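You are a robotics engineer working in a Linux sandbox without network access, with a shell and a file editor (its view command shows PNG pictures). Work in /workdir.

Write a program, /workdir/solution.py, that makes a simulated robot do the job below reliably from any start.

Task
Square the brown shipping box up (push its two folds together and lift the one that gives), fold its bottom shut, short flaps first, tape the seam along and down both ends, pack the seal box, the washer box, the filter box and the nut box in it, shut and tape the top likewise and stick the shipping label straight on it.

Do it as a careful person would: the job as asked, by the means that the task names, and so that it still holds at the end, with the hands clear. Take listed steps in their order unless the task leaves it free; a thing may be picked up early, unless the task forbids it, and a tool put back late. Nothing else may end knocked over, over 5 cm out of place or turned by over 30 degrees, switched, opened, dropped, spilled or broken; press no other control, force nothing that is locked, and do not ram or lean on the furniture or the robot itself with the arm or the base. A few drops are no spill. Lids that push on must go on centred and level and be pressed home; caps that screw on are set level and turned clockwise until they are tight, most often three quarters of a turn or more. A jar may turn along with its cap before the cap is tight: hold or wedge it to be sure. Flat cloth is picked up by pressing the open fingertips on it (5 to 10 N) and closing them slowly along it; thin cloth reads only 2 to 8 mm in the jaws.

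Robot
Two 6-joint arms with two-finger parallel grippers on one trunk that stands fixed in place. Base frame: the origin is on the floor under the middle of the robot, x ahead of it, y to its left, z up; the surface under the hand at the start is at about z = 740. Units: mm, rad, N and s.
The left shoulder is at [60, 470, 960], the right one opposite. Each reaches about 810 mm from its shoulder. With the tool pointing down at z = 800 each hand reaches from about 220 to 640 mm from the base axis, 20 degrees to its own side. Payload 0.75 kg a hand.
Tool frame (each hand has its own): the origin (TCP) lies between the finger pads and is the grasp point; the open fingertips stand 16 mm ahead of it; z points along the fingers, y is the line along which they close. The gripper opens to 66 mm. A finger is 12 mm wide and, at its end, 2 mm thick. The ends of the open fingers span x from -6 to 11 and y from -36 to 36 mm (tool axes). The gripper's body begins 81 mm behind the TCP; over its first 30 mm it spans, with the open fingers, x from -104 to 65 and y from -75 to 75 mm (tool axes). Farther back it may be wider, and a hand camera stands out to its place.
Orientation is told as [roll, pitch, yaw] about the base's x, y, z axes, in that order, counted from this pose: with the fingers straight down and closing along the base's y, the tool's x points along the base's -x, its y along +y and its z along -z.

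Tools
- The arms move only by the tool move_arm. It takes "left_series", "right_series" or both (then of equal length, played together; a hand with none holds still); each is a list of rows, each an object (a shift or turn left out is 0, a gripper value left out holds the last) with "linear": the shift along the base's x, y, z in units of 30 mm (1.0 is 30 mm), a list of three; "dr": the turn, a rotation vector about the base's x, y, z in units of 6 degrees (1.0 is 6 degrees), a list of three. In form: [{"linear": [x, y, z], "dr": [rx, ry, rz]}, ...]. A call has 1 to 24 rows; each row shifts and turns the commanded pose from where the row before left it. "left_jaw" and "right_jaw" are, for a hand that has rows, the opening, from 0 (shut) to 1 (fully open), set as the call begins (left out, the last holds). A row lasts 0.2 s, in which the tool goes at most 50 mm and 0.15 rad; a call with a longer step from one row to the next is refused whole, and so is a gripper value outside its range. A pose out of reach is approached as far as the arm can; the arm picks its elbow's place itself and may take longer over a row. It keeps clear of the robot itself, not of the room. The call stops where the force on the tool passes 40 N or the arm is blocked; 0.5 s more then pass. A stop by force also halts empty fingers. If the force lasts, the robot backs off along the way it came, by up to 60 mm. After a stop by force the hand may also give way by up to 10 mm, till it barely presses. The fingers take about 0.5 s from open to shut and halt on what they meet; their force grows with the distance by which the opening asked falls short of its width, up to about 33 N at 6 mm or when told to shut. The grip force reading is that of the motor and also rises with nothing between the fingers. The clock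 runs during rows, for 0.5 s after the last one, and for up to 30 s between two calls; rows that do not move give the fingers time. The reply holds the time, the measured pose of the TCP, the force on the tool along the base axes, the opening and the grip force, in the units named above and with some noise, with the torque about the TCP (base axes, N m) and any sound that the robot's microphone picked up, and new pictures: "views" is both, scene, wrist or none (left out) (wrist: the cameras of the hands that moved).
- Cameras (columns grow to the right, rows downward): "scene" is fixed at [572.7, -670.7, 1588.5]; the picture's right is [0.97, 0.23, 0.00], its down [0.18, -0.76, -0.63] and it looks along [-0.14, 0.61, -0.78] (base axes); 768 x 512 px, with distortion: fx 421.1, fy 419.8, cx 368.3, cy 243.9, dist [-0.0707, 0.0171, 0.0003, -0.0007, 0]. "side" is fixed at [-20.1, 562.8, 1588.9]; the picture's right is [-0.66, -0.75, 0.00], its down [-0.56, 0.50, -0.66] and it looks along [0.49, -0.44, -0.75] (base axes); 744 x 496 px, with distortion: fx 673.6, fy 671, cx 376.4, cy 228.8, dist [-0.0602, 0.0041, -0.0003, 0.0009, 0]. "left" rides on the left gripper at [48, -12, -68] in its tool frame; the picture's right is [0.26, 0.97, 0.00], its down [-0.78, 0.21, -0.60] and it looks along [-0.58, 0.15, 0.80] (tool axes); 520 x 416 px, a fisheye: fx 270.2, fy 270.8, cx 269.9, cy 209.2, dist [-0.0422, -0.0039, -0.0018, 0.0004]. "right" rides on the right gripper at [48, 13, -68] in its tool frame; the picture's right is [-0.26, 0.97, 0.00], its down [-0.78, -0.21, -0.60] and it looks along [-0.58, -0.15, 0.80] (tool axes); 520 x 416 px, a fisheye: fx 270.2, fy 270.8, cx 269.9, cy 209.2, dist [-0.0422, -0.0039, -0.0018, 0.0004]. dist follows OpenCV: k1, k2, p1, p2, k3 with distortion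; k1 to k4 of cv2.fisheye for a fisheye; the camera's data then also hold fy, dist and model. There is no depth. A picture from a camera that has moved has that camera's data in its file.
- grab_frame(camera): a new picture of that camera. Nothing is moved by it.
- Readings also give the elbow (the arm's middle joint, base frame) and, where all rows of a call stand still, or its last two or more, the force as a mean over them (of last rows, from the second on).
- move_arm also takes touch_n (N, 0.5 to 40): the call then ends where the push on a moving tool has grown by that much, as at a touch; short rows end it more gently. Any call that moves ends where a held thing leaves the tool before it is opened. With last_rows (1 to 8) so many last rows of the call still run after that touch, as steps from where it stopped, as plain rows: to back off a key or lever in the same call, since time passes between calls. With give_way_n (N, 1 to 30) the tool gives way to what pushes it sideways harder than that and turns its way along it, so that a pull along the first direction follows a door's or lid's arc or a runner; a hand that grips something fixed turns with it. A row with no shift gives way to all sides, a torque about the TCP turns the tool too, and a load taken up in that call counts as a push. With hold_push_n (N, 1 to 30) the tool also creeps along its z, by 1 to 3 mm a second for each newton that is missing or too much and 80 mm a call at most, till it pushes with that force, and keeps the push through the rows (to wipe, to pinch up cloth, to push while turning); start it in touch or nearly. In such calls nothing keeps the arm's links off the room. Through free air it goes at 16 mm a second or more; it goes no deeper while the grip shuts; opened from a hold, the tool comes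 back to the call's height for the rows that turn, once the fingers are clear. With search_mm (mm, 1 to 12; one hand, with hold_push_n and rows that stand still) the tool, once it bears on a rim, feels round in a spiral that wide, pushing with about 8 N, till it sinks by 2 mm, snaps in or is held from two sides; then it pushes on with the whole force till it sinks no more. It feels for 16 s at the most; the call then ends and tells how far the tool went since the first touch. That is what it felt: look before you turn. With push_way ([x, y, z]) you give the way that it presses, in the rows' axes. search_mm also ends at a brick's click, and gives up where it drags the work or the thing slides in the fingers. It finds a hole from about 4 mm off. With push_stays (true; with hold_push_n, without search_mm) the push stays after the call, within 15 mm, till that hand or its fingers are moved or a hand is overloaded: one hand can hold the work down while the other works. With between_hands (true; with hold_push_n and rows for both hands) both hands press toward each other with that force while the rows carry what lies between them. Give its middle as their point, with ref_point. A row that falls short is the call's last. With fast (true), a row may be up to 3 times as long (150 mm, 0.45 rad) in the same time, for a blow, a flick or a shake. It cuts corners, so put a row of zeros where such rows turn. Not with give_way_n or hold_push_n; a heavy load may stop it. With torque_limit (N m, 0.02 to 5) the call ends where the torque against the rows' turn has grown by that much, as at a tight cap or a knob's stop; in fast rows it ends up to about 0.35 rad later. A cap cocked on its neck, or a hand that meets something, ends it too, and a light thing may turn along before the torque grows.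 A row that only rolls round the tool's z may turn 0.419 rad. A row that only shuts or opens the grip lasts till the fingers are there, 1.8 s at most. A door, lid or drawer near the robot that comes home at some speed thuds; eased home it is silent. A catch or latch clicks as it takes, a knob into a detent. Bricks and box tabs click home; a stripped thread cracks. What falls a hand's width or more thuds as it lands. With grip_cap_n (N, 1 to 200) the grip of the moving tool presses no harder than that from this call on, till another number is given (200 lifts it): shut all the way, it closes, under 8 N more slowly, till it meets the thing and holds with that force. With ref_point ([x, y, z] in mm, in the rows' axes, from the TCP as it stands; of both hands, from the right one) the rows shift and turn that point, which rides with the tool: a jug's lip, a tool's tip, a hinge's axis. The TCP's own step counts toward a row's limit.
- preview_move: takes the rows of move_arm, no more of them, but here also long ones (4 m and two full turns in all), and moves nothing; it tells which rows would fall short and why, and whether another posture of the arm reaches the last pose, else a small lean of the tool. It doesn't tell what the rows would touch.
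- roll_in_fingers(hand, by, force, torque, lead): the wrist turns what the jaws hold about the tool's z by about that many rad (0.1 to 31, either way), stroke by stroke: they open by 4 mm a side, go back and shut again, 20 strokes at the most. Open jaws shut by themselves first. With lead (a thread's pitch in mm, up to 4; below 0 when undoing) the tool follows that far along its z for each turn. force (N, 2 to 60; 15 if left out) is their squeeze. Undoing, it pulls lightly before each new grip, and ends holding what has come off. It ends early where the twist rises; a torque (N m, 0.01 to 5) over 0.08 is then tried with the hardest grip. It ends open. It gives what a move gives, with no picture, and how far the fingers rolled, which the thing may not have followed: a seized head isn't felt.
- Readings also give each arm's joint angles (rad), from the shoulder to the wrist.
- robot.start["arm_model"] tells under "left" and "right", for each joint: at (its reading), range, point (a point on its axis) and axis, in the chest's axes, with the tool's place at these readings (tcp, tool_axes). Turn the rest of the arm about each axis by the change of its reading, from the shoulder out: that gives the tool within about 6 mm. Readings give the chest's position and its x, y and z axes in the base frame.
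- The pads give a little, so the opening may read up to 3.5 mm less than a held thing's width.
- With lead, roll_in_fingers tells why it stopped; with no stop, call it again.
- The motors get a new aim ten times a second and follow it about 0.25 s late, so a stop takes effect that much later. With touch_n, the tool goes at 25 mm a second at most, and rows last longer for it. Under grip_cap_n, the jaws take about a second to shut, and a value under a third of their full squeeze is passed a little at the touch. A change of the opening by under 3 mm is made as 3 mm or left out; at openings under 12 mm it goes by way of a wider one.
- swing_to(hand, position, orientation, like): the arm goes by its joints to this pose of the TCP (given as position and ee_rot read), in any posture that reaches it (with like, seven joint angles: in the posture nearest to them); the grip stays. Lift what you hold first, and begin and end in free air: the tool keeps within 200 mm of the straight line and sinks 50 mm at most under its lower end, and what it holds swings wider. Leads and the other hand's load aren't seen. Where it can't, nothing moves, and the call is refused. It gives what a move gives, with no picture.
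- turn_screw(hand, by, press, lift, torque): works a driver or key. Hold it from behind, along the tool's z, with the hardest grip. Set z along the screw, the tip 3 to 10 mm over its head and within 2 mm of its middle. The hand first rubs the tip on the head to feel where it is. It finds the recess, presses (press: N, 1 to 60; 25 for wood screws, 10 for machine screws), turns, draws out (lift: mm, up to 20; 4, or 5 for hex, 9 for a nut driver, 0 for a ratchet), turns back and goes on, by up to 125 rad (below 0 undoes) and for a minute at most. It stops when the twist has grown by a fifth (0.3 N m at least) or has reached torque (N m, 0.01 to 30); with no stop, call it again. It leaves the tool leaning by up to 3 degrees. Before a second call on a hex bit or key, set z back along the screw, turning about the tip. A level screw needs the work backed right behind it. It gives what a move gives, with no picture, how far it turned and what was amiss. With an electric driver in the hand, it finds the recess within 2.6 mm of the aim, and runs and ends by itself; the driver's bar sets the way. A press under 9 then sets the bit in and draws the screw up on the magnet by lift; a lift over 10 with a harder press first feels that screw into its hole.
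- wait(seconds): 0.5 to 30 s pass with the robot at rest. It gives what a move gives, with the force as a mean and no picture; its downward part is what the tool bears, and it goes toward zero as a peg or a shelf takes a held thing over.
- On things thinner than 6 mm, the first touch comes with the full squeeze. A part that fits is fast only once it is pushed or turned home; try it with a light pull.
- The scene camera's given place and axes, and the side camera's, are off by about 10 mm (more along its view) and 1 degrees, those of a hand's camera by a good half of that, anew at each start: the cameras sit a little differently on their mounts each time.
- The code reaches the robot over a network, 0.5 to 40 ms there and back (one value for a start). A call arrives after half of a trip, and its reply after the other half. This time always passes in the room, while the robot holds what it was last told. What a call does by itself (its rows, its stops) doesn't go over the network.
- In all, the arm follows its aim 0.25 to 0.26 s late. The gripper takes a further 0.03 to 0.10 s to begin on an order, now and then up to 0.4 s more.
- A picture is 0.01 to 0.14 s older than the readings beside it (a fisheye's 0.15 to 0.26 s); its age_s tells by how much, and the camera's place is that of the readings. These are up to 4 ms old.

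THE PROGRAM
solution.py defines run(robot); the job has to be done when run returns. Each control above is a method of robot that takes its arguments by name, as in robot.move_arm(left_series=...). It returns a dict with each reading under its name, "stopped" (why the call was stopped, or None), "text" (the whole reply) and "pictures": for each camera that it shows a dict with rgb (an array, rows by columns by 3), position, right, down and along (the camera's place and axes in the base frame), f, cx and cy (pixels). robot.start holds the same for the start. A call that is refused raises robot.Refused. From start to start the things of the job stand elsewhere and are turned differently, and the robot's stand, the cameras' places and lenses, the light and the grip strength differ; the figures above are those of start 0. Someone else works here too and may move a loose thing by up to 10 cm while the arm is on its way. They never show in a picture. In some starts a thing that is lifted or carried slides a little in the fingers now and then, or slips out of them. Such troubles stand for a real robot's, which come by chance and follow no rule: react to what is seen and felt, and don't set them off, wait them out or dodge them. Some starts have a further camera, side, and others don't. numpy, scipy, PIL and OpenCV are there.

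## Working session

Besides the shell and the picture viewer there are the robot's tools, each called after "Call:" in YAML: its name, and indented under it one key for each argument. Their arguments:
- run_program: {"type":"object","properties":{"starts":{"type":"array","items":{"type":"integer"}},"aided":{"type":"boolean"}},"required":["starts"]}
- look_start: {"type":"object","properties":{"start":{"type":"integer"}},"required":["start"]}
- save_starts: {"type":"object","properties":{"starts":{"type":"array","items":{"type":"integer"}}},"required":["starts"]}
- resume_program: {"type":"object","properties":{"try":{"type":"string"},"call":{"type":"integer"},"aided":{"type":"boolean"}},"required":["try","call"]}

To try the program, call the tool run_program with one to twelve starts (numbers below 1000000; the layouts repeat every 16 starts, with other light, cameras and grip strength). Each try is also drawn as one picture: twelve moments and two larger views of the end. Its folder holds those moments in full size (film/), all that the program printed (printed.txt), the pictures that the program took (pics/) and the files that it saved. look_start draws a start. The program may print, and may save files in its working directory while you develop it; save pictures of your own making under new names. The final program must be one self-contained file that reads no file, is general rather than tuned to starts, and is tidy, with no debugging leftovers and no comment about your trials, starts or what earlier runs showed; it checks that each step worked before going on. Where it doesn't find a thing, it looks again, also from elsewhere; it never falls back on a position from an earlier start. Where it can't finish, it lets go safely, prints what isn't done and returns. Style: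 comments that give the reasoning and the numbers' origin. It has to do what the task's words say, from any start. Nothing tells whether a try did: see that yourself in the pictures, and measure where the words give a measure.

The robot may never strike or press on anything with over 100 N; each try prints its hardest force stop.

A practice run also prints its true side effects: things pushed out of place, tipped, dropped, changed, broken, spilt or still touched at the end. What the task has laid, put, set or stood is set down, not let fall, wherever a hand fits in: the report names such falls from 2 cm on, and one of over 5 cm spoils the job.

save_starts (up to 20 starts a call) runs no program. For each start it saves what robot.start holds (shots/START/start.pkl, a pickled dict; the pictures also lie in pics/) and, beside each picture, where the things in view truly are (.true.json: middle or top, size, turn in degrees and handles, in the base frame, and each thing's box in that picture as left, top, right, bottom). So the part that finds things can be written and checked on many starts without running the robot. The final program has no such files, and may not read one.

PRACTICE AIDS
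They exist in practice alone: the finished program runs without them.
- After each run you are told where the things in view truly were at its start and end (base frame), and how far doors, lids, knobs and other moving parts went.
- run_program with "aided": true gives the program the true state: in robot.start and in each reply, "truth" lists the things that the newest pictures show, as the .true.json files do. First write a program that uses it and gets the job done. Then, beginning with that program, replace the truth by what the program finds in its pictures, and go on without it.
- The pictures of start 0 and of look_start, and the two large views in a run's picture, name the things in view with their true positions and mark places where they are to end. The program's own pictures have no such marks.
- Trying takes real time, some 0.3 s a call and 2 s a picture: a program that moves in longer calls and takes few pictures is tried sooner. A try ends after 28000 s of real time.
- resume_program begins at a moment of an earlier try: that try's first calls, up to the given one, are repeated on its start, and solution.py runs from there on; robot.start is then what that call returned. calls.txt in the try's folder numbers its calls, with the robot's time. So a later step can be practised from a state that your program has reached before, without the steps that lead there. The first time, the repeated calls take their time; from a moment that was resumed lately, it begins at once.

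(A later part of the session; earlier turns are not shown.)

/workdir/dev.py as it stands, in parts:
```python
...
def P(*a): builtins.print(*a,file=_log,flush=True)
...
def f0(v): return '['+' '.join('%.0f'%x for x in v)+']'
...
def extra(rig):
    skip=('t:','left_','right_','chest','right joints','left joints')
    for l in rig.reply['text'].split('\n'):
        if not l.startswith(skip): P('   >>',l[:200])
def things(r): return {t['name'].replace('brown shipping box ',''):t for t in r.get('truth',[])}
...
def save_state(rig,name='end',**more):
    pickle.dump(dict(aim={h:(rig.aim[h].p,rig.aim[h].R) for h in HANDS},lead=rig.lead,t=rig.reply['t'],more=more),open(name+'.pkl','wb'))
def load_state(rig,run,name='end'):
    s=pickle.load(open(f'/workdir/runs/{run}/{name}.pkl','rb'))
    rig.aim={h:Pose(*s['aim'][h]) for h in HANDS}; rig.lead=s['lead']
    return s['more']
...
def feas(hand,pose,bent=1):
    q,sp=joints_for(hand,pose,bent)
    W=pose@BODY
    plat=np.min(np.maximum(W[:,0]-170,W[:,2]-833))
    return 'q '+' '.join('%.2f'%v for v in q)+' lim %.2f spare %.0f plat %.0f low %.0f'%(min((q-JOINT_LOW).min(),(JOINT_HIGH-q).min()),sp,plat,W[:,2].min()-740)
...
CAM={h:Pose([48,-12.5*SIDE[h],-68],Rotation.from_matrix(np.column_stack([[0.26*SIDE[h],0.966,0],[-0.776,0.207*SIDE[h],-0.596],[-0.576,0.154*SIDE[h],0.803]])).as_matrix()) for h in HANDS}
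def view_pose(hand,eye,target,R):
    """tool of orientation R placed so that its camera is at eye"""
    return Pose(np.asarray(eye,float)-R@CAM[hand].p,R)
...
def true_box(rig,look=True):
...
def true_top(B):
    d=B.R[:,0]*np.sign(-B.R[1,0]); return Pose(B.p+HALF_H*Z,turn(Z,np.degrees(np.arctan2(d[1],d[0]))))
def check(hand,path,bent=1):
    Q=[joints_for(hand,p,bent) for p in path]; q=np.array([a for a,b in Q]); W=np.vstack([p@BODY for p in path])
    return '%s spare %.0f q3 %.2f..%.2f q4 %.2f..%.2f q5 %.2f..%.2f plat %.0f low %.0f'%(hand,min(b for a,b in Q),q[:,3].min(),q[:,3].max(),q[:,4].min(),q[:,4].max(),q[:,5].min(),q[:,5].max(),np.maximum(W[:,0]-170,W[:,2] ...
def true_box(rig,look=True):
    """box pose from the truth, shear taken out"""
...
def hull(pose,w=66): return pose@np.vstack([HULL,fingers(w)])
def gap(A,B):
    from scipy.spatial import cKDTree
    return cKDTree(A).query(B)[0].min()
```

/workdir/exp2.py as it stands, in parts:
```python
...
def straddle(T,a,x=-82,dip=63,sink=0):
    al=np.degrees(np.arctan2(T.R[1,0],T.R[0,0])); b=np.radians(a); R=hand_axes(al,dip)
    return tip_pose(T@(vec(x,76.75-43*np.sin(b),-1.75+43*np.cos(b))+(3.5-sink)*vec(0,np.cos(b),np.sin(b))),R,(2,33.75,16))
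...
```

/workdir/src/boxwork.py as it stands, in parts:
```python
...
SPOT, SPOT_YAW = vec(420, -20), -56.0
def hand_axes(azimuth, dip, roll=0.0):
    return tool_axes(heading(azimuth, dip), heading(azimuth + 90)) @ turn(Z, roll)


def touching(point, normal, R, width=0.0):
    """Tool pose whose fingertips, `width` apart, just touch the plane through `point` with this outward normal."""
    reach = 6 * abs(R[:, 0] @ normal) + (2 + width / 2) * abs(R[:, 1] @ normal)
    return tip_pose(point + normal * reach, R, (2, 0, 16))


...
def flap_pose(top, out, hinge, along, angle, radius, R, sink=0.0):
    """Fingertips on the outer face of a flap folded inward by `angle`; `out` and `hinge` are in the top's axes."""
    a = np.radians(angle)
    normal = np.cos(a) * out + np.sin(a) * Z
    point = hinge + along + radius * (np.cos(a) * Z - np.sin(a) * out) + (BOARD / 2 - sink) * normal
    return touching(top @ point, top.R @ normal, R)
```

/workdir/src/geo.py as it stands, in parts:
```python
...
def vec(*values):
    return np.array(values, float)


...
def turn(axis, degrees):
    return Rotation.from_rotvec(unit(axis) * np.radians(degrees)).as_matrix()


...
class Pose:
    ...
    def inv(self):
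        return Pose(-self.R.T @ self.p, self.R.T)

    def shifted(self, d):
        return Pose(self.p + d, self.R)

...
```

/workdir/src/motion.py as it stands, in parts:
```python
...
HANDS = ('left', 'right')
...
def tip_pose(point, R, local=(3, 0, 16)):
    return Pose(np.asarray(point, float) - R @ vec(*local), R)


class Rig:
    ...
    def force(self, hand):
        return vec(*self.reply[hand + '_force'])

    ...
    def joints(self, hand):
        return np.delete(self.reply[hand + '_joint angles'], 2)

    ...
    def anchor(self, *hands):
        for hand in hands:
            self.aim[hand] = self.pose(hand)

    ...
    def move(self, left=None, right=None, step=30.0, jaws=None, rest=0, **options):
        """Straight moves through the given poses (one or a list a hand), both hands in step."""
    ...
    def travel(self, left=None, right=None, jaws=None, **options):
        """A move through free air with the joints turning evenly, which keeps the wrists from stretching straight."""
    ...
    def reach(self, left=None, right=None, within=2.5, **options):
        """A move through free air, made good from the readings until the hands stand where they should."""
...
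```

```bash
cd /workdir && cat >> src/motion.py <<'E'

    def follow(self, hand, path, limit=40.0, step=10.0, gain=0.8):
        """Pushes along a path: the soft arm's lag at each pose is added to the command for the next."""
        offset = np.zeros(3)
        for pose in path:
            stop = self.move(**{hand: pose.shifted(offset)}, step=step)
            if stop:
                return stop
            offset = offset + gain * (pose.p - self.pose(hand).p)
            offset *= min(1, limit / (np.linalg.norm(offset) + 1e-9))
        return None
E
cat >> dev.py <<'E'
class DRig(Rig):
    """logs command and readings for a stiffness fit"""
    def play(self,paths,jaws=None,**o):
        r=Rig.play(self,paths,jaws,**o)
        if r: P('   STOP',r)
        with open('moves.pkl','ab') as f:
            for h in paths: pickle.dump((h,self.aim[h].p,self.aim[h].R,self.lead[h],self.pose(h).p,self.pose(h).R,self.joints(h),self.force(h),self.reply[h+'_moment'],r),f)
        return r
def lagger(rig,T):
    def lag(tag): P(tag,' '.join('%s @%s e%s F%s'%(h[0],f0(T.inv()@(rig.pose(h)@vec(2,0,16))),f0(T.R.T@(rig.pose(h).p-rig.aim[h].p)),f0(T.R.T@rig.force(h))) for h in HANDS)); extra(rig); true_box(rig,False)
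    return lag
E
cat >> exp2.py <<'E'
def az_of(T): return np.degrees(np.arctan2(T.R[1,0],T.R[0,0]))
def far_pose(T,a,x=-40,sink=0): return flap_pose(T,Y,76.75*Y-1.75*Z,x*X,a,np.interp(a,[30,90],[60,42]),hand_axes(az_of(T)+5,63),sink)
def near_pose(T,a,sink=0): return flap_pose(T,-Y,-76.75*Y-1.75*Z,np.interp(a,[35,85],[-35,30])*X,a,np.interp(a,[30,90],[62,44]),hand_axes(az_of(T)+np.interp(a,[35,85],[100,112]),56),sink)
def back_stop(T,d=0,x=-40):
    R=hand_axes(az_of(T)+90,60); return touching(T@vec(x,-78.5+d,-16),-T.R[:,1],R,0)
E
cat > solution.py <<'E'
import sys
sys.path.insert(0,'/workdir')
from exp2 import *
def run(robot):
    rig=DRig(robot); load_state(rig,'029_start4','short')
    B=true_box(rig); T=true_top(B); lag=lagger(rig,T)
    rig.move(**{h:rig.aim[h].shifted(25*Z) for h in HANDS},jaws={'left':0,'right':60})
    rig.travel(left=far_pose(T,-20).shifted(60*Z),right=back_stop(T,-25).shifted(120*Z))
    rig.reach(left=far_pose(T,-20),right=back_stop(T,-20)); lag('start')
    rig.move(right=back_stop(T,3),step=6); lag('backed')
    rig.follow('left',[far_pose(T,a) for a in (0,8,16,24,34,46,58,70,82,90)]); lag('far')
    rig.move(left=far_pose(T,90,sink=20),step=6); lag('pressed')
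    rig.move(right=[back_stop(T,-20),near_pose(T,-15)],jaws={'right':0},step=20)
    rig.follow('right',[near_pose(T,a) for a in (0,10,20,32)]); lag('near32')
    rig.follow('right',[near_pose(T,a) for a in (45,58,70,82,90)]); lag('near')
    rig.move(right=near_pose(T,90,sink=10),step=6); lag('pressed')
    robot.grab_frame(camera='side')
    rig.move(left=[far_pose(T,a) for a in (75,55,35,15)],step=15); lag('back')
    rig.move(left=[rig.aim['left'].shifted(35*Z),straddle(T,15).shifted(45*Z)],jaws={'left':66})
    rig.reach(left=straddle(T,15)); lag('over'); robot.grab_frame(camera='side')
    rig.move(left=[straddle(T,a) for a in (30,45,60,75,90)],step=8); lag('down')
    rig.move(left=straddle(T,90,sink=22),step=4); lag('pressed')
    rig.move(right=rig.aim['right'].shifted(T.R@vec(10,-30,40)),step=15); lag('right off')
    robot.grab_frame(camera='side');robot.grab_frame(camera='left')
    rig.reply=robot.wait(seconds=20); lag('later')
    save_state(rig,'held')
E
./py -c "
from exp2 import *
for z in (919.75,845.5):
    T=Pose([*SPOT,z],turn(Z,SPOT_YAW))
    print(check('left',[far_pose(T,a) for a in range(-20,91,10)])); print(check('right',[near_pose(T,a) for a in range(-20,91,10)]+[back_stop(T)]))
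print([round(gap(hull(far_pose(T,a),0),hull(back_stop(T)))) for a in (0,45,90)],[round(gap(hull(far_pose(T,90),0),hull(near_pose(T,a),0))) for a in (0,30,45,60,75,90)],[round(gap(hull(straddle(T,a)),hull(near_pose(T,90),0))) for a in (30,60,90)])
"
```

```text
left spare 78 q3 0.01..0.08 q4 0.81..0.99 q5 -0.19..-0.02 plat 168 low 966
right spare 138 q3 -0.41..0.16 q4 0.56..0.74 q5 -0.26..0.80 plat 110 low 943
left spare 102 q3 0.01..0.10 q4 0.61..0.78 q5 -0.21..-0.03 plat 152 low 892
right spare 162 q3 -0.56..0.25 q4 0.35..0.53 q5 -0.36..0.97 plat 58 low 869
[48, 8, 15] [52, 25, 18, 15, 18, 23] [43, 33, 31]
```

Call:
resume_program:
  try: "029_start4"
  call: 101
  aided: true

```text
start 4: the program ran to its end; ended at 323 s after 44 calls; force stops 0; side effects: ct carton back bottom is still touched; picture: runs/031_start4/film.png
truly, at the start (base frame, mm): brown shipping box middle [410.0, 50.0, 742.0], turned -90.0 degrees; seal box middle [631.0, 421.0, 764.0], turned 150.0 degrees; brown shipping box inside top [365.0, 50.0, 818.0], turned -90.0 degrees; washer box middle [579.0, 336.0, 766.0], turned 145.0 degrees; filter box middle [521.0, 489.0, 763.0], turned 147.0 degrees; nut box middle [468.0, 405.0, 765.0], turned 151.0 degrees; shipping label middle [450.0, -450.0, 821.0], turned -90.0 degrees; brown shipping box back bottom flap middle [321.0, -100.0, 751.0], turned to 0.0 degrees (shut 90.0, open 0.0); brown shipping box back wall middle [410.0, -100.0, 751.0], turned to 178.0 degrees (shut 90.0, open 0.0); brown shipping box front bottom flap middle [321.0, 50.0, 742.0], turned to 0.0 degrees (shut 90.0, open 0.0); brown shipping box left bottom flap middle [325.0, 85.0, 748.0], turned to 0.0 degrees (shut 90.0, open 0.0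); brown shipping box back top flap middle [499.0, -100.0, 751.0], turned to 0.0 degrees (shut 90.0, open 0.0); brown shipping box left wall middle [410.0, 85.0, 748.0], turned to 2.0 degrees (shut 90.0, open 0.0); brown shipping box front top flap middle [499.0, 50.0, 742.0], turned to 0.0 degrees (shut 90.0, open 0.0); brown shipping box left top flap middle [495.0, 85.0, 748.0], turned to 0.0 degrees (shut 90.0, open 0.0); red tape gun middle [410.0, -315.0, 775.0], turned 0.0 degrees
truly, at the end (base frame, mm): brown shipping box middle [408.0, -65.0, 866.0], turned -41.0 degrees; seal box middle [631.0, 421.0, 764.0], turned 150.0 degrees; brown shipping box inside top [458.0, -7.0, 911.0], turned -41.0 degrees; washer box middle [579.0, 336.0, 766.0], turned 145.0 degrees; filter box middle [521.0, 489.0, 763.0], turned 147.0 degrees; nut box middle [468.0, 405.0, 765.0], turned 151.0 degrees; shipping label middle [450.0, -450.0, 821.0], turned -90.0 degrees; brown shipping box left bottom flap middle [402.0, 41.0, 913.0], turned to 90.0 degrees (shut 90.0, open 0.0); brown shipping box front bottom flap middle [408.0, -65.0, 955.0], turned to 1.4 degrees (shut 90.0, open 0.0); brown shipping box left wall middle [373.0, 66.0, 866.0], turned to 89.7 degrees (shut 90.0, open 0.0); brown shipping box back bottom flap middle [484.0, 22.0, 917.0], turned to 90.3 degrees (shut 90.0, open 0.0); brown shipping box back wall middle [508.0, 51.0, 866.0], turned to 90.3 degrees (shut 90.0, open 0.0); brown shipping box right bottom flap middle [514.0, -55.0, 913.0], turned to 90.0 degrees (shut 90.0, open 0.0); brown shipping box left top flap middle [373.0, 66.0, 781.0], turned to -0.0 degrees (shut 90.0, open 0.0); brown shipping box front top flap middle [410.0,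 -63.0, 778.0], turned to 4.2 degrees (shut 90.0, open 0.0); brown shipping box right wall middle [543.0, -80.0, 866.0], turned to 89.7 degrees (shut 90.0, open 0.0)
truly, parts that move: brown shipping box back bottom flap turns from 90 (shut) to 0 (open) degrees: 0 at the start, -1.3 to 90.3 on the way, 90.3 at the end; brown shipping box back wall turns from 90 (shut) to 0 (open) degrees: 178 at the start, 88.3 to 178 on the way, 90.3 at the end; brown shipping box front bottom flap turns from 90 (shut) to 0 (open) degrees: 0 at the start, -1.4 to 8.7 on the way, 1.4 at the end; brown shipping box left bottom flap turns from 90 (shut) to 0 (open) degrees: 0 at the start, 0 to 90 on the way, 90 at the end; brown shipping box back top flap turns from 90 (shut) to 0 (open) degrees: 0 at the start, -0.2 to 11.1 on the way, 8.9 at the end; brown shipping box left wall turns from 90 (shut) to 0 (open) degrees: 2 at the start, 2 to 91.7 on the way, 89.7 at the end; brown shipping box front top flap turns from 90 (shut) to 0 (open) degrees: 0 at the start, -0.3 to 4.2 on the way, 4.2 at the end; brown shipping box left top flap turns from 90 (shut) to 0 (open) degrees: 0 at the start, 0 to 0 on the way, -0 at the end
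```

```bash
cd /workdir && ./last
```

```text
== 031_start4  (145 calls)
   truebox [415.5 -23.4 866.3] az 121.5 H [0, 0, -1.0] sh 90 bb=-1 fb=-1 lb=85 rb=84
start l @[-40 101 56] e[0 0 0] F[-12 -4 -3] r @[-41 -103 -15] e[0 0 0] F[4 -5 -3]
   truebox [415.5 -23.4 866.3] az 121.5 H [0, 0, -1.0] sh 90 bb=-1 fb=-1 lb=85 rb=84 ft=2
backed l @[-39 101 56] e[1 1 1] F[-10 -3 -0] r @[-38 -82 -19] e[2 -1 -3] F[5 -8 -0]
   truebox [417.8 -21.7 866.3] az 122.4 H [0, 0, -1.0] sh 89 bb=-1 fb=-1 lb=85 rb=84 ft=1
far l @[-39 25 4] e[3 11 15] F[4 1 8] r @[-40 -83 -22] e[-0 -2 -6] F[2 -6 -1]
   truebox [417.9 -23.0 866.2] az 123.6 H [0, 0, -1.0] sh 90 bb=90 fb=-1 lb=90 rb=90 ft=3
pressed l @[-34 31 4] e[5 -4 21] F[-11 -3 10] r @[-39 -81 -21] e[1 -1 -5] F[1 -3 -0]
   truebox [424.0 -23.1 866.3] az 123.4 H [0, 0, -1.0] sh 89 bb=90 fb=-1 lb=90 rb=90 bt=3
near32 l @[-34 47 4] e[5 12 21] F[-6 1 8] r @[-37 -51 51] e[-4 -6 -5] F[4 -13 -1]
   truebox [436.4 -15.7 867.9] az 123.3 H [-0.03, -0.02, -1.0] sh 88 bb=90 fb=8 lb=90 rb=90 bt=10
near l @[-34 54 4] e[6 19 21] F[-2 2 8] r @[29 -33 4] e[1 -2 -4] F[-3 8 -1]
   truebox [461.4 -6.7 866.1] az 139.2 H [0, 0, -1.0] sh 88 bb=90 fb=2 lb=90 rb=90 ft=3
pressed l @[-33 54 4] e[6 19 21] F[-3 3 8] r @[30 -32 -3] e[0 0 3] F[-0 -3 8]
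   truebox [461.3 -7.0 866.1] az 139.3 H [0, 0, -1.0] sh 88 bb=90 fb=2 lb=90 rb=90 ft=3
back l @[-39 67 61] e[1 1 3] F[-11 -3 -3] r @[30 -31 -3] e[0 2 4] F[-1 -1 5]
   truebox [460.0 -3.9 866.2] az 139.4 H [0, 0, -1.0] sh 90 bb=53 fb=2 lb=88 rb=87 ft=2
over l @[-82 35 41] e[0 0 0] F[3 -0 3] r @[30 -31 -3] e[0 2 3] F[-1 -1 7]
   truebox [460.1 -3.8 866.2] az 139.3 H [0, 0, -1.0] sh 90 bb=53 fb=2 lb=88 rb=87 ft=2
down l @[-82 10 7] e[-0 10 6] F[-0 3 7] r @[30 -31 -3] e[0 2 3] F[0 -2 6]
   truebox [458.7 -2.8 866.2] az 139.4 H [0, 0, -1.0] sh 92 bb=86 fb=2 lb=90 rb=89 ft=2
pressed l @[-78 10 3] e[3 10 23] F[-2 2 21] r @[30 -31 -3] e[1 2 3] F[0 -1 8]
   truebox [460.0 -4.2 866.1] az 139.4 H [0, 0, -1.0] sh 90 bb=90 fb=2 lb=90 rb=90 ft=2
right off l @[-77 8 3] e[4 7 23] F[-1 1 19] r @[42 -63 30] e[2 -0 -3] F[-2 8 -1]
   truebox [458.2 -6.8 866.1] az 139.3 H [0, 0, -1.0] sh 90 bb=90 fb=2 lb=90 rb=90 ft=4
later l @[-76 7 4] e[5 7 24] F[-2 1 18] r @[42 -65 31] e[3 -2 -3] F[-1 4 -1]
   truebox [458.0 -7.1 866.1] az 139.4 H [0, 0, -1.0] sh 90 bb=90 fb=1 lb=90 rb=90 ft=4
```

```bash
cd /workdir && cat >> exp2.py <<'E'
def far_pose(T,a,x=-10,sink=0): return flap_pose(T,Y,76.75*Y-1.75*Z,x*X,a,np.interp(a,[30,90],[60,46]),hand_axes(az_of(T)+5,61),sink)
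def near_pose(T,a,sink=0): return flap_pose(T,-Y,-76.75*Y-1.75*Z,15*X,a,np.interp(a,[30,90],[60,46]),hand_axes(az_of(T)+103,56),sink)
def back_stop(T,d=0,x=-10):
    R=hand_axes(az_of(T)+90,57); return touching(T@vec(x,-78.5+d,-16),-T.R[:,1],R,0)
def far_stop(T,d=0): return touching(T@vec(15,78.5+4-d,-15),T.R[:,1],hand_axes(az_of(T),58),0)
E
cat > solution.py <<'E'
import sys
sys.path.insert(0,'/workdir')
from exp2 import *
def run(robot):
    rig=DRig(robot); load_state(rig,'029_start4','short')
    B=true_box(rig); T=true_top(B); lag=lagger(rig,T)
    rig.move(**{h:rig.aim[h].shifted(25*Z) for h in HANDS},jaws={'left':0,'right':60})
    rig.travel(left=far_pose(T,-20).shifted(60*Z),right=back_stop(T,-25).shifted(120*Z))
    rig.reach(left=far_pose(T,-20),right=back_stop(T,-20)); lag('start')
    rig.move(right=back_stop(T,3),step=6); lag('backed')
    rig.follow('left',[far_pose(T,a) for a in (0,8,16,24,34,46,58,70,82,90,90)]); lag('far')
    rig.reply=robot.wait(seconds=4)
    rig.move(left=[far_pose(T,a) for a in (75,55,35,15)]+[far_stop(T,-20).shifted(40*Z)],step=15); lag('back')
    rig.move(right=[back_stop(T,-20),near_pose(T,-15)],jaws={'right':0},step=20)
    B=true_box(rig,False); T=true_top(B); lag=lagger(rig,T)
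    rig.reach(left=far_stop(T,-12),right=near_pose(T,-12))
    rig.move(left=far_stop(T,3),step=5); lag('backed')
    W=T.R[:,1]; hold=rig.pose('left'); base=rig.aim['left']; off=np.zeros(3); push=0; shift=0
    for a in (0,6,12,18,25,34,45,57,70,82,90,90):
        rig.move(right=near_pose(T,a).shifted(off+shift*W),left=base.shifted(-push*W),step=10)
        shift=(rig.pose('left').p-hold.p)@W
        off+=0.6*(near_pose(T,a).p+shift*W-rig.pose('right').p); push=max(0,push+0.8*shift)
        lag('near %d push %.0f shift %.0f'%(a,push,shift))
    T=T.shifted(shift*W)
    rig.move(right=near_pose(T,90,sink=14),step=6); lag('pressed')
    robot.grab_frame(camera='side')
    rig.move(left=[far_stop(T,-15),far_stop(T,-15).shifted(100*Z),straddle(T,15).shifted(45*Z)])
    rig.move(jaws={'left':66})
    rig.reach(left=straddle(T,15)); lag('over'); robot.grab_frame(camera='side')
    rig.move(left=[straddle(T,a) for a in (30,45,60,75,90)],step=8); lag('down')
    rig.move(left=straddle(T,90,sink=22),step=4); lag('pressed')
    rig.move(right=rig.aim['right'].shifted(T.R@vec(10,-30,40)),step=15); lag('right off')
    robot.grab_frame(camera='side');robot.grab_frame(camera='left')
    rig.reply=robot.wait(seconds=20); lag('later')
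    save_state(rig,'held')
E
./py -c "
from exp2 import *
for z in (919.75,845.5):
    T=Pose([*SPOT,z],turn(Z,SPOT_YAW))
    print(check('left',[far_pose(T,a) for a in range(-20,91,10)]+[far_stop(T,-20)])); print(check('right',[near_pose(T,a) for a in range(-20,91,10)]+[back_stop(T)]))
print([round(gap(hull(far_pose(T,a),0),hull(back_stop(T)))) for a in (0,45,90)],[round(gap(hull(far_stop(T),0),hull(near_pose(T,a),0))) for a in (0,30,45,60,75,90)],[round(gap(hull(straddle(T,a)),hull(near_pose(T,90),0))) for a in (30,60,90)])
"
```

```text
left spare 58 q3 0.00..0.18 q4 0.80..1.01 q5 -0.34..-0.01 plat 172 low 940
right spare 152 q3 -0.47..-0.08 q4 0.56..0.68 q5 0.14..0.82 plat 105 low 938
left spare 77 q3 0.00..0.22 q4 0.62..0.79 q5 -0.39..-0.01 plat 164 low 866
right spare 173 q3 -0.70..-0.12 q4 0.35..0.46 q5 0.18..1.07 plat 68 low 863
[55, 15, 21] [95, 67, 62, 58, 56, 56] [30, 20, 19]
```

Call:
resume_program:
  try: "029_start4"
  call: 101
  aided: true

```text
start 4: the program ran to its end; ended at 337 s after 51 calls; force stops 0; side effects: ct carton back bottom is still touched; picture: runs/032_start4/film.png
truly, at the start (base frame, mm): brown shipping box middle [410.0, 50.0, 742.0], turned -90.0 degrees; seal box middle [631.0, 421.0, 764.0], turned 150.0 degrees; brown shipping box inside top [365.0, 50.0, 818.0], turned -90.0 degrees; washer box middle [579.0, 336.0, 766.0], turned 145.0 degrees; filter box middle [521.0, 489.0, 763.0], turned 147.0 degrees; nut box middle [468.0, 405.0, 765.0], turned 151.0 degrees; shipping label middle [450.0, -450.0, 821.0], turned -90.0 degrees; brown shipping box back bottom flap middle [321.0, -100.0, 751.0], turned to 0.0 degrees (shut 90.0, open 0.0); brown shipping box back wall middle [410.0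, -100.0, 751.0], turned to 178.0 degrees (shut 90.0, open 0.0); brown shipping box front bottom flap middle [321.0, 50.0, 742.0], turned to 0.0 degrees (shut 90.0, open 0.0); brown shipping box left bottom flap middle [325.0, 85.0, 748.0], turned to 0.0 degrees (shut 90.0, open 0.0); brown shipping box back top flap middle [499.0, -100.0, 751.0], turned to 0.0 degrees (shut 90.0, open 0.0); brown shipping box left wall middle [410.0, 85.0, 748.0], turned to 2.0 degrees (shut 90.0, open 0.0); brown shipping box front top flap middle [499.0, 50.0, 742.0], turned to 0.0 degrees (shut 90.0, open 0.0); brown shipping box left top flap middle [495.0, 85.0, 748.0], turned to 0.0 degrees (shut 90.0, open 0.0); red tape gun middle [410.0, -315.0, 775.0], turned 0.0 degrees
truly, at the end (base frame, mm): brown shipping box middle [358.0, -97.0, 866.0], turned -42.0 degrees; seal box middle [631.0, 421.0, 764.0], turned 150.0 degrees; brown shipping box inside top [410.0, -41.0, 911.0], turned -42.0 degrees; washer box middle [579.0, 336.0, 766.0], turned 145.0 degrees; filter box middle [521.0, 489.0, 763.0], turned 147.0 degrees; nut box middle [468.0, 405.0, 765.0], turned 151.0 degrees; shipping label middle [450.0, -450.0, 821.0], turned -90.0 degrees; brown shipping box front bottom flap middle [379.0, -75.0, 940.0], turned to 53.0 degrees (shut 90.0, open 0.0); brown shipping box left bottom flap middle [357.0, 6.0, 913.0], turned to 89.9 degrees (shut 90.0, open 0.0); brown shipping box left wall middle [330.0, 33.0, 866.0], turned to 87.4 degrees (shut 90.0, open 0.0); brown shipping box back bottom flap middle [441.0, -16.0, 917.0], turned to 90.0 degrees (shut 90.0, open 0.0); brown shipping box right bottom flap middle [468.0, -91.0, 913.0], turned to 89.9 degrees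 (shut 90.0, open 0.0); brown shipping box back wall middle [466.0, 12.0, 866.0], turned to 92.6 degrees (shut 90.0, open 0.0); brown shipping box right wall middle [495.0, -118.0, 866.0], turned to 87.4 degrees (shut 90.0, open 0.0); brown shipping box left top flap middle [330.0, 33.0, 781.0], turned to -0.0 degrees (shut 90.0, open 0.0); brown shipping box front top flap middle [361.0, -94.0, 778.0], turned to 6.5 degrees (shut 90.0, open 0.0)
truly, parts that move: brown shipping box back bottom flap turns from 90 (shut) to 0 (open) degrees: 0 at the start, -1.3 to 90.3 on the way, 90 at the end; brown shipping box back wall turns from 90 (shut) to 0 (open) degrees: 178 at the start, 89.9 to 178 on the way, 92.6 at the end; brown shipping box front bottom flap turns from 90 (shut) to 0 (open) degrees: 0 at the start, -1.4 to 90.3 on the way, 53 at the end; brown shipping box left bottom flap turns from 90 (shut) to 0 (open) degrees: 0 at the start, 0 to 90 on the way, 89.9 at the end; brown shipping box back top flap turns from 90 (shut) to 0 (open) degrees: 0 at the start, -1.2 to 4.8 on the way, 3.4 at the end; brown shipping box left wall turns from 90 (shut) to 0 (open) degrees: 2 at the start, 2 to 90.1 on the way, 87.4 at the end; brown shipping box front top flap turns from 90 (shut) to 0 (open) degrees: 0 at the start, -2 to 6.9 on the way, 6.5 at the end; brown shipping box left top flap turns from 90 (shut) to 0 (open) degrees: 0 at the start, 0 to 0 on the way, -0 at the end
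```

```bash
cd /workdir && ./last
```

```text
== 032_start4  (152 calls)
   truebox [415.5 -23.4 866.3] az 121.5 H [0, 0, -1.0] sh 90 bb=-1 fb=-1 lb=85 rb=84
start l @[-9 100 54] e[0 0 0] F[15 4 2] r @[-12 -103 -15] e[0 0 0] F[1 -3 -2]
   truebox [415.5 -23.4 866.3] az 121.5 H [0, 0, -1.0] sh 90 bb=-1 fb=-1 lb=85 rb=84 ft=2
backed l @[-9 100 54] e[-0 0 0] F[14 4 1] r @[-8 -81 -17] e[1 0 -1] F[5 -8 -1]
   truebox [418.1 -21.5 866.3] az 123.1 H [0, 0, -1.0] sh 88 bb=-1 fb=-1 lb=85 rb=84 ft=1
far l @[-9 24 4] e[1 7 17] F[4 1 11] r @[-10 -81 -18] e[-0 -1 -2] F[2 -6 1]
   truebox [418.4 -23.2 866.2] az 123.3 H [0, 0, -1.0] sh 90 bb=90 fb=-1 lb=90 rb=90 ft=2
back l @[13 106 32] e[-2 2 7] F[-13 -5 -1] r @[-10 -80 -17] e[0 1 -1] F[1 -4 0]
   truebox [419.0 -21.5 866.2] az 123.2 H [0, 0, -1.0] sh 90 bb=51 fb=-1 lb=87 rb=87 ft=1
   truebox [420.2 -21.6 866.2] az 123.5 H [0, 0, -1.0] sh 90 bb=51 fb=-1 lb=87 rb=87 bt=1 ft=1
backed l @[15 86 -20] e[0 5 -5] F[14 5 -0] r @[14 -98 55] e[-0 -0 0] F[-4 8 0]
   truebox [417.6 -23.8 866.2] az 123.4 H [0, 0, -1.0] sh 90 bb=51 fb=-1 lb=87 rb=87
near 0 push 0 shift 0 l @[15 86 -20] e[0 5 -5] F[13 4 -0] r @[14 -84 57] e[-1 -0 -1] F[2 -8 -1]
   truebox [417.6 -24.0 866.6] az 123.5 H [0, 0, -1.0] sh 90 bb=51 fb=2 lb=87 rb=87
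near 6 push 2 shift 2 l @[15 88 -20] e[0 7 -5] F[5 4 -2] r @[14 -79 57] e[-2 -2 -2] F[2 -9 -1]
   truebox [418.9 -23.0 867.1] az 123.7 H [-0.01, -0.01, -1.0] sh 90 bb=51 fb=5 lb=87 rb=87
near 12 push 7 shift 7 l @[14 93 -20] e[-1 13 -5] F[5 4 -2] r @[14 -70 56] e[-2 -3 -3] F[3 -13 -1]
   truebox [423.4 -24.6 870.8] az 126.9 H [-0.05, -0.04, -1.0] sh 90 bb=52 fb=6 lb=87 rb=87
near 18 push 18 shift 13 l @[14 100 -20] e[-2 25 -5] F[8 8 -0] r @[12 -57 57] e[-5 -5 -3] F[2 -14 -0]
   truebox [428.1 -21.4 873.1] az 127.4 H [-0.07, -0.06, -1.0] sh 90 bb=54 fb=12 lb=87 rb=87
near 25 push 30 shift 16 l @[13 103 -20] e[-2 38 -5] F[14 12 -1] r @[11 -40 54] e[-8 -6 -3] F[2 -16 0]
   truebox [430.2 -20.8 874.3] az 128.2 H [-0.09, -0.07, -0.99] sh 90 bb=55 fb=28 lb=88 rb=87 bt=1
near 34 push 42 shift 15 l @[11 102 -19] e[-4 50 -4] F[13 14 0] r @[13 -30 48] e[-8 -7 -4] F[3 -17 -0]
   truebox [430.7 -22.1 874.9] az 130.0 H [-0.09, -0.08, -0.99] sh 90 bb=55 fb=41 lb=88 rb=87 bt=1 ft=1
near 45 push 46 shift 5 l @[11 92 -18] e[-5 52 -3] F[10 15 0] r @[17 -23 40] e[-6 -7 -4] F[3 -18 2]
   truebox [426.2 -28.9 871.6] az 133.0 H [-0.05, -0.05, -1.0] sh 90 bb=53 fb=57 lb=88 rb=88 bt=1 ft=1
near 57 push 27 shift -25 l @[15 62 -18] e[0 26 -3] F[12 7 0] r @[22 -28 35] e[-0 -1 2] F[-2 6 3]
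   truebox [409.9 -48.2 866.3] az 136.5 H [0, 0, -1.0] sh 89 bb=52 fb=66 lb=88 rb=88 bt=-1
near 70 push 2 shift -30 l @[18 56 -16] e[3 1 -1] F[-12 -4 -1] r @[22 -66 31] e[4 5 11] F[-1 8 5]
   truebox [397.7 -57.1 866.2] az 136.8 H [0, 0, -1.0] sh 89 bb=51 fb=60 lb=88 rb=88 bt=-1 ft=4
near 82 push 0 shift -6 l @[19 80 -17] e[4 1 -2] F[-13 -4 -1] r @[20 -67 13] e[7 7 10] F[2 4 8]
   truebox [395.2 -59.9 866.4] az 136.9 H [0, 0, -1.0] sh 89 bb=51 fb=81 lb=89 rb=89 bt=-1 ft=6
near 90 push 0 shift -4 l @[19 82 -17] e[4 0 -2] F[-11 -3 -0] r @[7 -30 5] e[-3 1 10] F[2 -8 8]
   truebox [417.8 -30.2 866.2] az 138.2 H [0, 0, -1.0] sh 87 bb=51 fb=90 lb=90 rb=90 bt=5 ft=-2
near 90 push 0 shift -4 l @[19 82 -17] e[4 1 -2] F[-10 -3 0] r @[7 -31 5] e[-8 1 11] F[-4 5 6]
   truebox [417.3 -30.8 866.2] az 138.3 H [0, 0, -1.0] sh 87 bb=51 fb=90 lb=90 rb=90 bt=4 ft=-1
pressed l @[19 82 -17] e[4 1 -2] F[-10 -4 -0] r @[7 -32 5] e[-7 2 15] F[-3 6 8]
   truebox [416.6 -31.7 866.2] az 138.3 H [0, 0, -1.0] sh 87 bb=51 fb=90 lb=90 rb=90 bt=3
over l @[-84 31 39] e[0 0 0] F[1 -0 2] r @[7 -33 5] e[-7 2 15] F[-4 5 8]
   truebox [416.4 -32.0 866.2] az 138.2 H [0, 0, -1.0] sh 87 bb=52 fb=90 lb=90 rb=90
down l @[-80 8 8] e[2 12 6] F[2 3 6] r @[8 -33 5] e[-7 1 15] F[-3 2 8]
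   truebox [416.1 -32.3 866.2] az 138.2 H [0, 0, -1.0] sh 87 bb=86 fb=90 lb=90 rb=90
pressed l @[-77 8 4] e[5 12 23] F[-7 2 22] r @[11 -33 5] e[-4 2 15] F[-1 2 8]
   truebox [417.5 -34.8 866.1] az 138.1 H [0, 0, -1.0] sh 87 bb=90 fb=90 lb=90 rb=90
right off l @[-74 -1 4] e[7 3 24] F[-6 -0 19] r @[23 -66 25] e[-2 -1 -4] F[-4 9 -0]
   truebox [411.9 -42.4 866.1] az 137.9 H [0, 0, -1.0] sh 87 bb=90 fb=53 lb=90 rb=90 ft=7
later l @[-73 -0 4] e[8 4 24] F[-5 -0 18] r @[24 -68 25] e[-1 -3 -4] F[-3 3 -2]
   truebox [412.4 -42.6 866.1] az 137.6 H [0, 0, -1.0] sh 87 bb=90 fb=53 lb=90 rb=90 ft=6
```

```bash
cd /workdir && cat >> exp2.py <<'E'
XF=-20
def far_pose(T,a,sink=0): return flap_pose(T,Y,76.75*Y-1.75*Z,XF*X,a,np.interp(a,[30,90],[62,48]),hand_axes(az_of(T)+5,61),sink)
def near_pose(T,a,sink=0): return flap_pose(T,-Y,-76.75*Y-1.75*Z,XF*X,a,np.interp(a,[30,90],[62,48]),hand_axes(az_of(T)+95,56),sink)
def back_stop(T,d=0): return touching(T@vec(XF,-78.5+d,-16),-T.R[:,1],hand_axes(az_of(T)+90,57),0)
def far_pinch(T): return Pose(T@vec(XF-3,76.75,50),hand_axes(az_of(T),68))
def both_down(T,z,x=-82): return tip_pose(T@vec(x,0,z+2.7),hand_axes(az_of(T),63),(2,0,16))
E
cat > solution.py <<'E'
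import sys
sys.path.insert(0,'/workdir')
from exp2 import *
def run(robot):
    rig=DRig(robot); load_state(rig,'029_start4','short')
    B=true_box(rig); T=true_top(B); lag=lagger(rig,T); W=T.R[:,1]
    rig.move(**{h:rig.aim[h].shifted(25*Z) for h in HANDS},jaws={'left':40,'right':0})
    rig.travel(left=far_pinch(T).shifted(70*Z),right=near_pose(T,-18).shifted(60*Z))
    rig.reach(left=far_pinch(T),right=near_pose(T,-15))
    rig.move(jaws={'left':0},rest=3); lag('pinched')
    hold=rig.pose('left'); a=-8; shift=0
    for k in range(16):
        to=min(90,a+14); ff=28*min(1,max(0,to)/15)*np.cos(np.radians(to))
        rig.move(right=near_pose(T,to,sink=np.interp(to,[0,20,90],[0,5,12])).shifted(shift*W),left=hold.shifted(-ff*W),step=8)
        shift=(rig.pose('left').p-hold.p)@W
        tip=T.inv()@(rig.pose('right')@vec(2,0,16)); a=np.degrees(np.arctan2(tip[1]-shift+76.75,tip[2]+1.75)+np.arcsin(6/np.hypot(tip[1]-shift+76.75,tip[2]+1.75)))
        lag('to %.0f a %.0f shift %.0f'%(to,a,shift))
        if to==90: break
    rig.reply=robot.wait(seconds=3); lag('held')
    rig.move(right=[near_pose(T,a).shifted(shift*W) for a in (70,45,20)],step=15)
    rig.move(jaws={'left':30},rest=2); rig.anchor(*HANDS)
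    rig.move(left=rig.aim['left'].shifted(60*Z),right=back_stop(T,-25).shifted(40*Z),jaws={'right':60})
    B=true_box(rig,False); T=true_top(B); lag=lagger(rig,T)
    rig.move(left=far_pose(T,-20).shifted(45*Z),jaws={'left':0})
    rig.reach(left=far_pose(T,-18),right=back_stop(T,-15)); lag('start')
    rig.move(right=back_stop(T,3),step=6); lag('backed')
    rig.follow('left',[far_pose(T,a) for a in (0,8,16,24,34)]); lag('far')
    rig.follow('left',[far_pose(T,a) for a in (46,58,70,82,90,90)]); lag('far')
    rig.reply=robot.wait(seconds=3)
    rig.move(left=[far_pose(T,a) for a in (75,55,35,15)],step=15); lag('back')
    rig.move(left=both_down(T,90),right=back_stop(T,-50).shifted(60*Z),jaws={'left':66})
    B=true_box(rig); T=true_top(B); lag=lagger(rig,T)
    save_state(rig,'broken')
    rig.reach(left=both_down(T,58)); lag('over'); robot.grab_frame(camera='left')
    for z in (25,0,-12,-24):
        rig.move(left=both_down(T,z),step=6); lag(z)
    robot.grab_frame(camera='side');robot.grab_frame(camera='left')
    rig.reply=robot.wait(seconds=20); lag('later')
    save_state(rig,'held')
E
./py -c "
from exp2 import *
for z in (919.75,845.5):
    T=Pose([*SPOT,z],turn(Z,SPOT_YAW))
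    print(check('left',[far_pose(T,a) for a in range(-20,91,10)]+[far_pinch(T),far_pinch(T).shifted(70*Z)])); print(check('right',[near_pose(T,a) for a in range(-20,91,10)]+[back_stop(T)]))
print([round(gap(hull(far_pose(T,a),0),hull(back_stop(T)))) for a in (0,45,90)],[round(gap(hull(far_pinch(T),0),hull(near_pose(T,a),0))) for a in (0,30,45,60,75,90)])
"
```

```text
left spare 23 q3 0.00..0.09 q4 0.79..1.39 q5 -0.22..-0.00 plat 166 low 963
right spare 135 q3 -0.48..-0.29 q4 0.60..0.76 q5 0.50..0.84 plat 105 low 938
left spare 52 q3 0.00..0.10 q4 0.60..1.12 q5 -0.24..-0.00 plat 156 low 889
right spare 156 q3 -0.70..-0.38 q4 0.42..0.55 q5 0.62..1.09 plat 62 low 863
[56, 14, 20] [84, 59, 42, 27, 15, 6]
```

Call:
resume_program:
  try: "029_start4"
  call: 101
  aided: true

```text
start 4: the program ran to its end; ended at 334 s after 50 calls; force stops 0; side effects: ct carton back bottom is still touched; ct carton front bottom is still touched; picture: runs/033_start4/film.png
truly, at the start (base frame, mm): brown shipping box middle [410.0, 50.0, 742.0], turned -90.0 degrees; seal box middle [631.0, 421.0, 764.0], turned 150.0 degrees; brown shipping box inside top [365.0, 50.0, 818.0], turned -90.0 degrees; washer box middle [579.0, 336.0, 766.0], turned 145.0 degrees; filter box middle [521.0, 489.0, 763.0], turned 147.0 degrees; nut box middle [468.0, 405.0, 765.0], turned 151.0 degrees; shipping label middle [450.0, -450.0, 821.0], turned -90.0 degrees; brown shipping box back bottom flap middle [321.0, -100.0, 751.0], turned to 0.0 degrees (shut 90.0, open 0.0); brown shipping box back wall middle [410.0, -100.0, 751.0], turned to 178.0 degrees (shut 90.0, open 0.0); brown shipping box front bottom flap middle [321.0, 50.0, 742.0], turned to 0.0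 degrees (shut 90.0, open 0.0); brown shipping box left bottom flap middle [325.0, 85.0, 748.0], turned to 0.0 degrees (shut 90.0, open 0.0); brown shipping box back top flap middle [499.0, -100.0, 751.0], turned to 0.0 degrees (shut 90.0, open 0.0); brown shipping box left wall middle [410.0, 85.0, 748.0], turned to 2.0 degrees (shut 90.0, open 0.0); brown shipping box front top flap middle [499.0, 50.0, 742.0], turned to 0.0 degrees (shut 90.0, open 0.0); brown shipping box left top flap middle [495.0, 85.0, 748.0], turned to 0.0 degrees (shut 90.0, open 0.0); red tape gun middle [410.0, -315.0, 775.0], turned 0.0 degrees
truly, at the end (base frame, mm): brown shipping box middle [366.0, -63.0, 866.0], turned -56.0 degrees; seal box middle [631.0, 421.0, 764.0], turned 150.0 degrees; brown shipping box inside top [430.0, -20.0, 911.0], turned -56.0 degrees; washer box middle [579.0, 336.0, 766.0], turned 145.0 degrees; filter box middle [521.0, 489.0, 763.0], turned 147.0 degrees; nut box middle [468.0, 405.0, 765.0], turned 151.0 degrees; shipping label middle [450.0, -450.0, 821.0], turned -90.0 degrees; brown shipping box left bottom flap middle [389.0, 41.0, 913.0], turned to 90.0 degrees (shut 90.0, open 0.0); brown shipping box left wall middle [368.0, 72.0, 866.0], turned to 89.7 degrees (shut 90.0, open 0.0); brown shipping box back bottom flap middle [462.0, 1.0, 917.0], turned to 90.3 degrees (shut 90.0, open 0.0); brown shipping box front bottom flap middle [398.0, -42.0, 918.0], turned to 89.2 degrees (shut 90.0, open 0.0); brown shipping box back wall middle [494.0, 23.0, 866.0], turned to 90.3 degrees (shut 90.0, open 0.0); brown shipping box left top flap middle [368.0, 72.0, 781.0], turned to -0.0 degrees (shut 90.0, open 0.0); brown shipping box right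 bottom flap middle [472.0, -81.0, 913.0], turned to 90.0 degrees (shut 90.0, open 0.0); brown shipping box back top flap middle [493.0, 22.0, 778.0], turned to 1.4 degrees (shut 90.0, open 0.0); brown shipping box front top flap middle [367.0, -63.0, 778.0], turned to 0.8 degrees (shut 90.0, open 0.0)
truly, parts that move: brown shipping box back bottom flap turns from 90 (shut) to 0 (open) degrees: 0 at the start, -1.3 to 90.3 on the way, 90.3 at the end; brown shipping box back wall turns from 90 (shut) to 0 (open) degrees: 178 at the start, 88.9 to 178 on the way, 90.3 at the end; brown shipping box front bottom flap turns from 90 (shut) to 0 (open) degrees: 0 at the start, -1.4 to 90.3 on the way, 89.2 at the end; brown shipping box left bottom flap turns from 90 (shut) to 0 (open) degrees: 0 at the start, 0 to 90 on the way, 90 at the end; brown shipping box back top flap turns from 90 (shut) to 0 (open) degrees: 0 at the start, -0.2 to 1.4 on the way, 1.4 at the end; brown shipping box left wall turns from 90 (shut) to 0 (open) degrees: 2 at the start, 2 to 91.1 on the way, 89.7 at the end; brown shipping box front top flap turns from 90 (shut) to 0 (open) degrees: 0 at the start, -0.3 to 3.1 on the way, 0.8 at the end; brown shipping box left top flap turns from 90 (shut) to 0 (open) degrees: 0 at the start, 0 to 0 on the way, -0 at the end
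```

```bash
cd /workdir && ./last
```

```text
== 033_start4  (151 calls)
   truebox [415.5 -23.4 866.3] az 121.5 H [0, 0, -1.0] sh 90 bb=-1 fb=-1 lb=85 rb=84
pinched l @[-18 77 36] e[-0 -0 0] F[13 3 1] r @[-19 -101 54] e[-0 -0 -0] F[-0 1 4]
   truebox [415.5 -23.0 866.6] az 121.6 H [0, 0, -1.0] sh 90 bb=-1 fb=-1 lb=85 rb=84 ft=1
to 6 a 7 shift -2 l @[-21 75 36] e[-2 9 0] F[16 7 2] r @[-25 -78 58] e[-5 -2 -2] F[4 -10 -2]
   truebox [411.9 -20.0 867.3] az 122.0 H [-0.01, -0.01, -1.0] sh 88 fb=5 lb=85 rb=84 ft=1
to 21 a 19 shift 2 l @[-23 79 36] e[-4 28 0] F[15 10 2] r @[-31 -63 53] e[-11 -6 -3] F[4 -15 0]
   truebox [415.9 -18.1 869.7] az 123.1 H [-0.04, -0.02, -1.0] sh 88 bb=4 fb=15 lb=85 rb=84 ft=1
to 33 a 35 shift 4 l @[-23 81 36] e[-4 27 -0] F[-2 4 0] r @[-32 -47 47] e[-12 -7 -2] F[4 -15 1]
   truebox [418.5 -16.5 868.7] az 122.7 H [-0.02, -0.02, -1.0] sh 89 bb=4 fb=31 lb=86 rb=84 bt=1 ft=1
to 49 a 52 shift 8 l @[-24 85 38] e[-5 26 2] F[-13 1 -5] r @[-32 -32 34] e[-12 -6 2] F[3 -14 2]
   truebox [424.0 -12.7 867.3] az 123.1 H [0.01, 0.01, -1.0] sh 89 bb=2 fb=48 lb=87 rb=86 bt=1
to 66 a 73 shift 10 l @[-23 87 37] e[-4 21 1] F[-14 0 -5] r @[-33 -20 19] e[-12 -3 5] F[3 -12 6]
   truebox [425.2 -12.4 866.9] az 123.0 H [0.01, 0, -1.0] sh 89 bb=1 fb=70 lb=89 rb=88
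to 87 a 89 shift 9 l @[-22 86 38] e[-3 10 2] F[-10 -1 -5] r @[-32 -19 5] e[-12 -1 11] F[-3 1 11]
   truebox [423.7 -13.8 867.1] az 122.7 H [0.01, 0.01, -1.0] sh 89 fb=90 lb=90 rb=90 ft=1
to 90 a 89 shift 9 l @[-22 87 37] e[-3 9 1] F[-12 -1 -4] r @[-32 -19 5] e[-12 1 13] F[-5 5 12]
   truebox [424.1 -13.6 866.9] az 122.8 H [0.01, 0.01, -1.0] sh 89 fb=90 lb=90 rb=90 ft=1
held l @[-22 87 37] e[-3 9 1] F[-10 -2 -4] r @[-32 -19 5] e[-12 0 13] F[-6 4 12]
   truebox [423.8 -13.9 866.9] az 122.6 H [0.01, 0, -1.0] sh 89 fb=90 lb=90 rb=90 ft=1
   truebox [421.7 -18.5 866.2] az 122.2 H [0, 0, -1.0] sh 90 bb=-1 fb=51 lb=87 rb=87 ft=1
start l @[-21 99 54] e[0 0 0] F[-3 -2 -4] r @[-20 -98 -14] e[0 0 0] F[4 -7 -0]
   truebox [421.7 -18.5 866.2] az 122.2 H [0, 0, -1.0] sh 90 bb=-1 fb=51 lb=87 rb=87 ft=1
backed l @[-21 99 54] e[0 0 0] F[-1 -1 -4] r @[-20 -80 -17] e[-0 0 -1] F[3 -7 0]
   truebox [425.5 -16.8 866.2] az 122.8 H [0, 0, -1.0] sh 90 bb=-1 fb=51 lb=87 rb=87 ft=1
far l @[-20 51 55] e[1 26 14] F[11 8 4] r @[-22 -80 -17] e[-2 0 -1] F[3 -8 2]
   truebox [426.0 -16.9 867.7] az 124.5 H [0.01, 0.01, -1.0] sh 90 bb=30 fb=50 lb=86 rb=87 ft=1
far l @[-18 29 5] e[2 22 20] F[4 5 12] r @[-22 -81 -17] e[-2 0 -1] F[2 -6 2]
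   truebox [425.7 -17.6 866.3] az 124.4 H [0, 0, -1.0] sh 90 bb=90 fb=50 lb=90 rb=90 bt=1 ft=3
back l @[-18 66 67] e[1 1 7] F[-12 -3 -3] r @[-21 -79 -17] e[-1 1 -1] F[2 -4 2]
   truebox [426.9 -17.5 866.3] az 124.4 H [0, 0, -1.0] sh 90 bb=51 fb=50 lb=87 rb=87 ft=2
   truebox [426.9 -17.5 866.3] az 124.4 H [0, 0, -1.0] sh 90 bb=51 fb=50 lb=87 rb=87 ft=2
over l @[-82 -1 61] e[0 0 0] F[1 -0 3] r @[-26 -136 44] e[1 1 -0] F[-4 7 -2]
   truebox [426.9 -17.5 866.3] az 124.4 H [0, 0, -1.0] sh 90 bb=51 fb=50 lb=87 rb=87 ft=2
25 l @[-83 1 33] e[-1 1 5] F[1 -0 7] r @[-26 -136 44] e[1 1 -0] F[-3 6 0]
   truebox [427.2 -17.4 866.5] az 124.4 H [0, 0, -1.0] sh 90 bb=57 fb=58 lb=88 rb=88 bt=1 ft=1
0 l @[-81 1 14] e[0 1 11] F[1 -0 11] r @[-26 -137 44] e[1 1 -0] F[-3 6 -1]
   truebox [427.2 -17.4 866.2] az 124.4 H [0, 0, -1.0] sh 90 bb=78 fb=78 lb=89 rb=89 bt=1 ft=1
-12 l @[-81 1 5] e[0 1 14] F[-2 -0 14] r @[-26 -137 44] e[1 1 -0] F[-4 5 -1]
   truebox [427.2 -17.4 866.1] az 124.4 H [0, 0, -1.0] sh 90 bb=90 fb=88 lb=90 rb=90 bt=1 ft=1
-24 l @[-77 2 4] e[4 2 25] F[-4 -2 21] r @[-27 -137 44] e[0 1 0] F[-4 6 -1]
   truebox [429.6 -20.3 866.3] az 124.2 H [0, 0, -1.0] sh 90 bb=90 fb=89 lb=90 rb=90 bt=1 ft=1
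later l @[-77 2 4] e[4 2 25] F[-4 -1 21] r @[-27 -138 44] e[1 -0 1] F[-2 3 -1]
   truebox [430.3 -20.3 866.3] az 124.1 H [0, 0, -1.0] sh 90 bb=90 fb=89 lb=90 rb=90 bt=1 ft=1
```

```bash
cd /workdir && cat >> dev.py <<'E'
def look_pose(hand,target,dist,az,dip,roll=0):
    """tool pose whose camera looks at target from that direction, picture upright-ish (tool closing axis level)"""
    R=hand_axes(az,dip,roll); c=R@CAM[hand].R[:,2]
    return view_pose(hand,np.asarray(target,float)-dist*c,target,R)
E
cat > solution.py <<'E'
import sys
sys.path.insert(0,'/workdir')
from exp2 import *
def run(robot):
    rig=DRig(robot); load_state(rig,'033_start4','held')
    rig.move(right=rig.aim['right'].shifted(vec(0,-40,40)))
    for az,dip,roll,d in ((10,120,0,200),(20,100,0,170),(70,95,0,170),(-30,100,0,170)):
        p=look_pose('right',[500,-335,790],d,az,dip,roll); P(feas('right',p),f0(p.p))
        rig.travel(right=p); robot.grab_frame(camera='right')
    rig.reply=robot.wait(seconds=0.5)
    for k,t in things(rig.reply).items():
        if 'flap' not in k and 'wall' not in k: P({a:b for a,b in t.items() if a!='box'})
E
./py -c "
from exp2 import *
for az,dip,roll,d in ((10,120,0,200),(20,100,0,170),(70,95,0,170),(-30,100,0,170)):
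        p=look_pose('right',[500,-335,790],d,az,dip,roll); print(feas('right',p),f0(p.p))
"
```

```text
q 0.31 0.79 0.96 0.07 1.91 0.14 lim 0.29 spare 44 plat 287 low 194 [485 -319 904]
q 0.33 0.47 1.57 -0.00 1.27 -0.02 lim 0.75 spare 137 plat 231 low 198 [460 -335 866]
q 0.27 0.41 1.69 -0.08 1.10 -0.92 lim 0.81 spare 161 plat 227 low 192 [472 -371 863]
q 0.32 0.51 1.51 0.14 1.24 0.79 lim 0.71 spare 126 plat 246 low 198 [475 -304 866]
```

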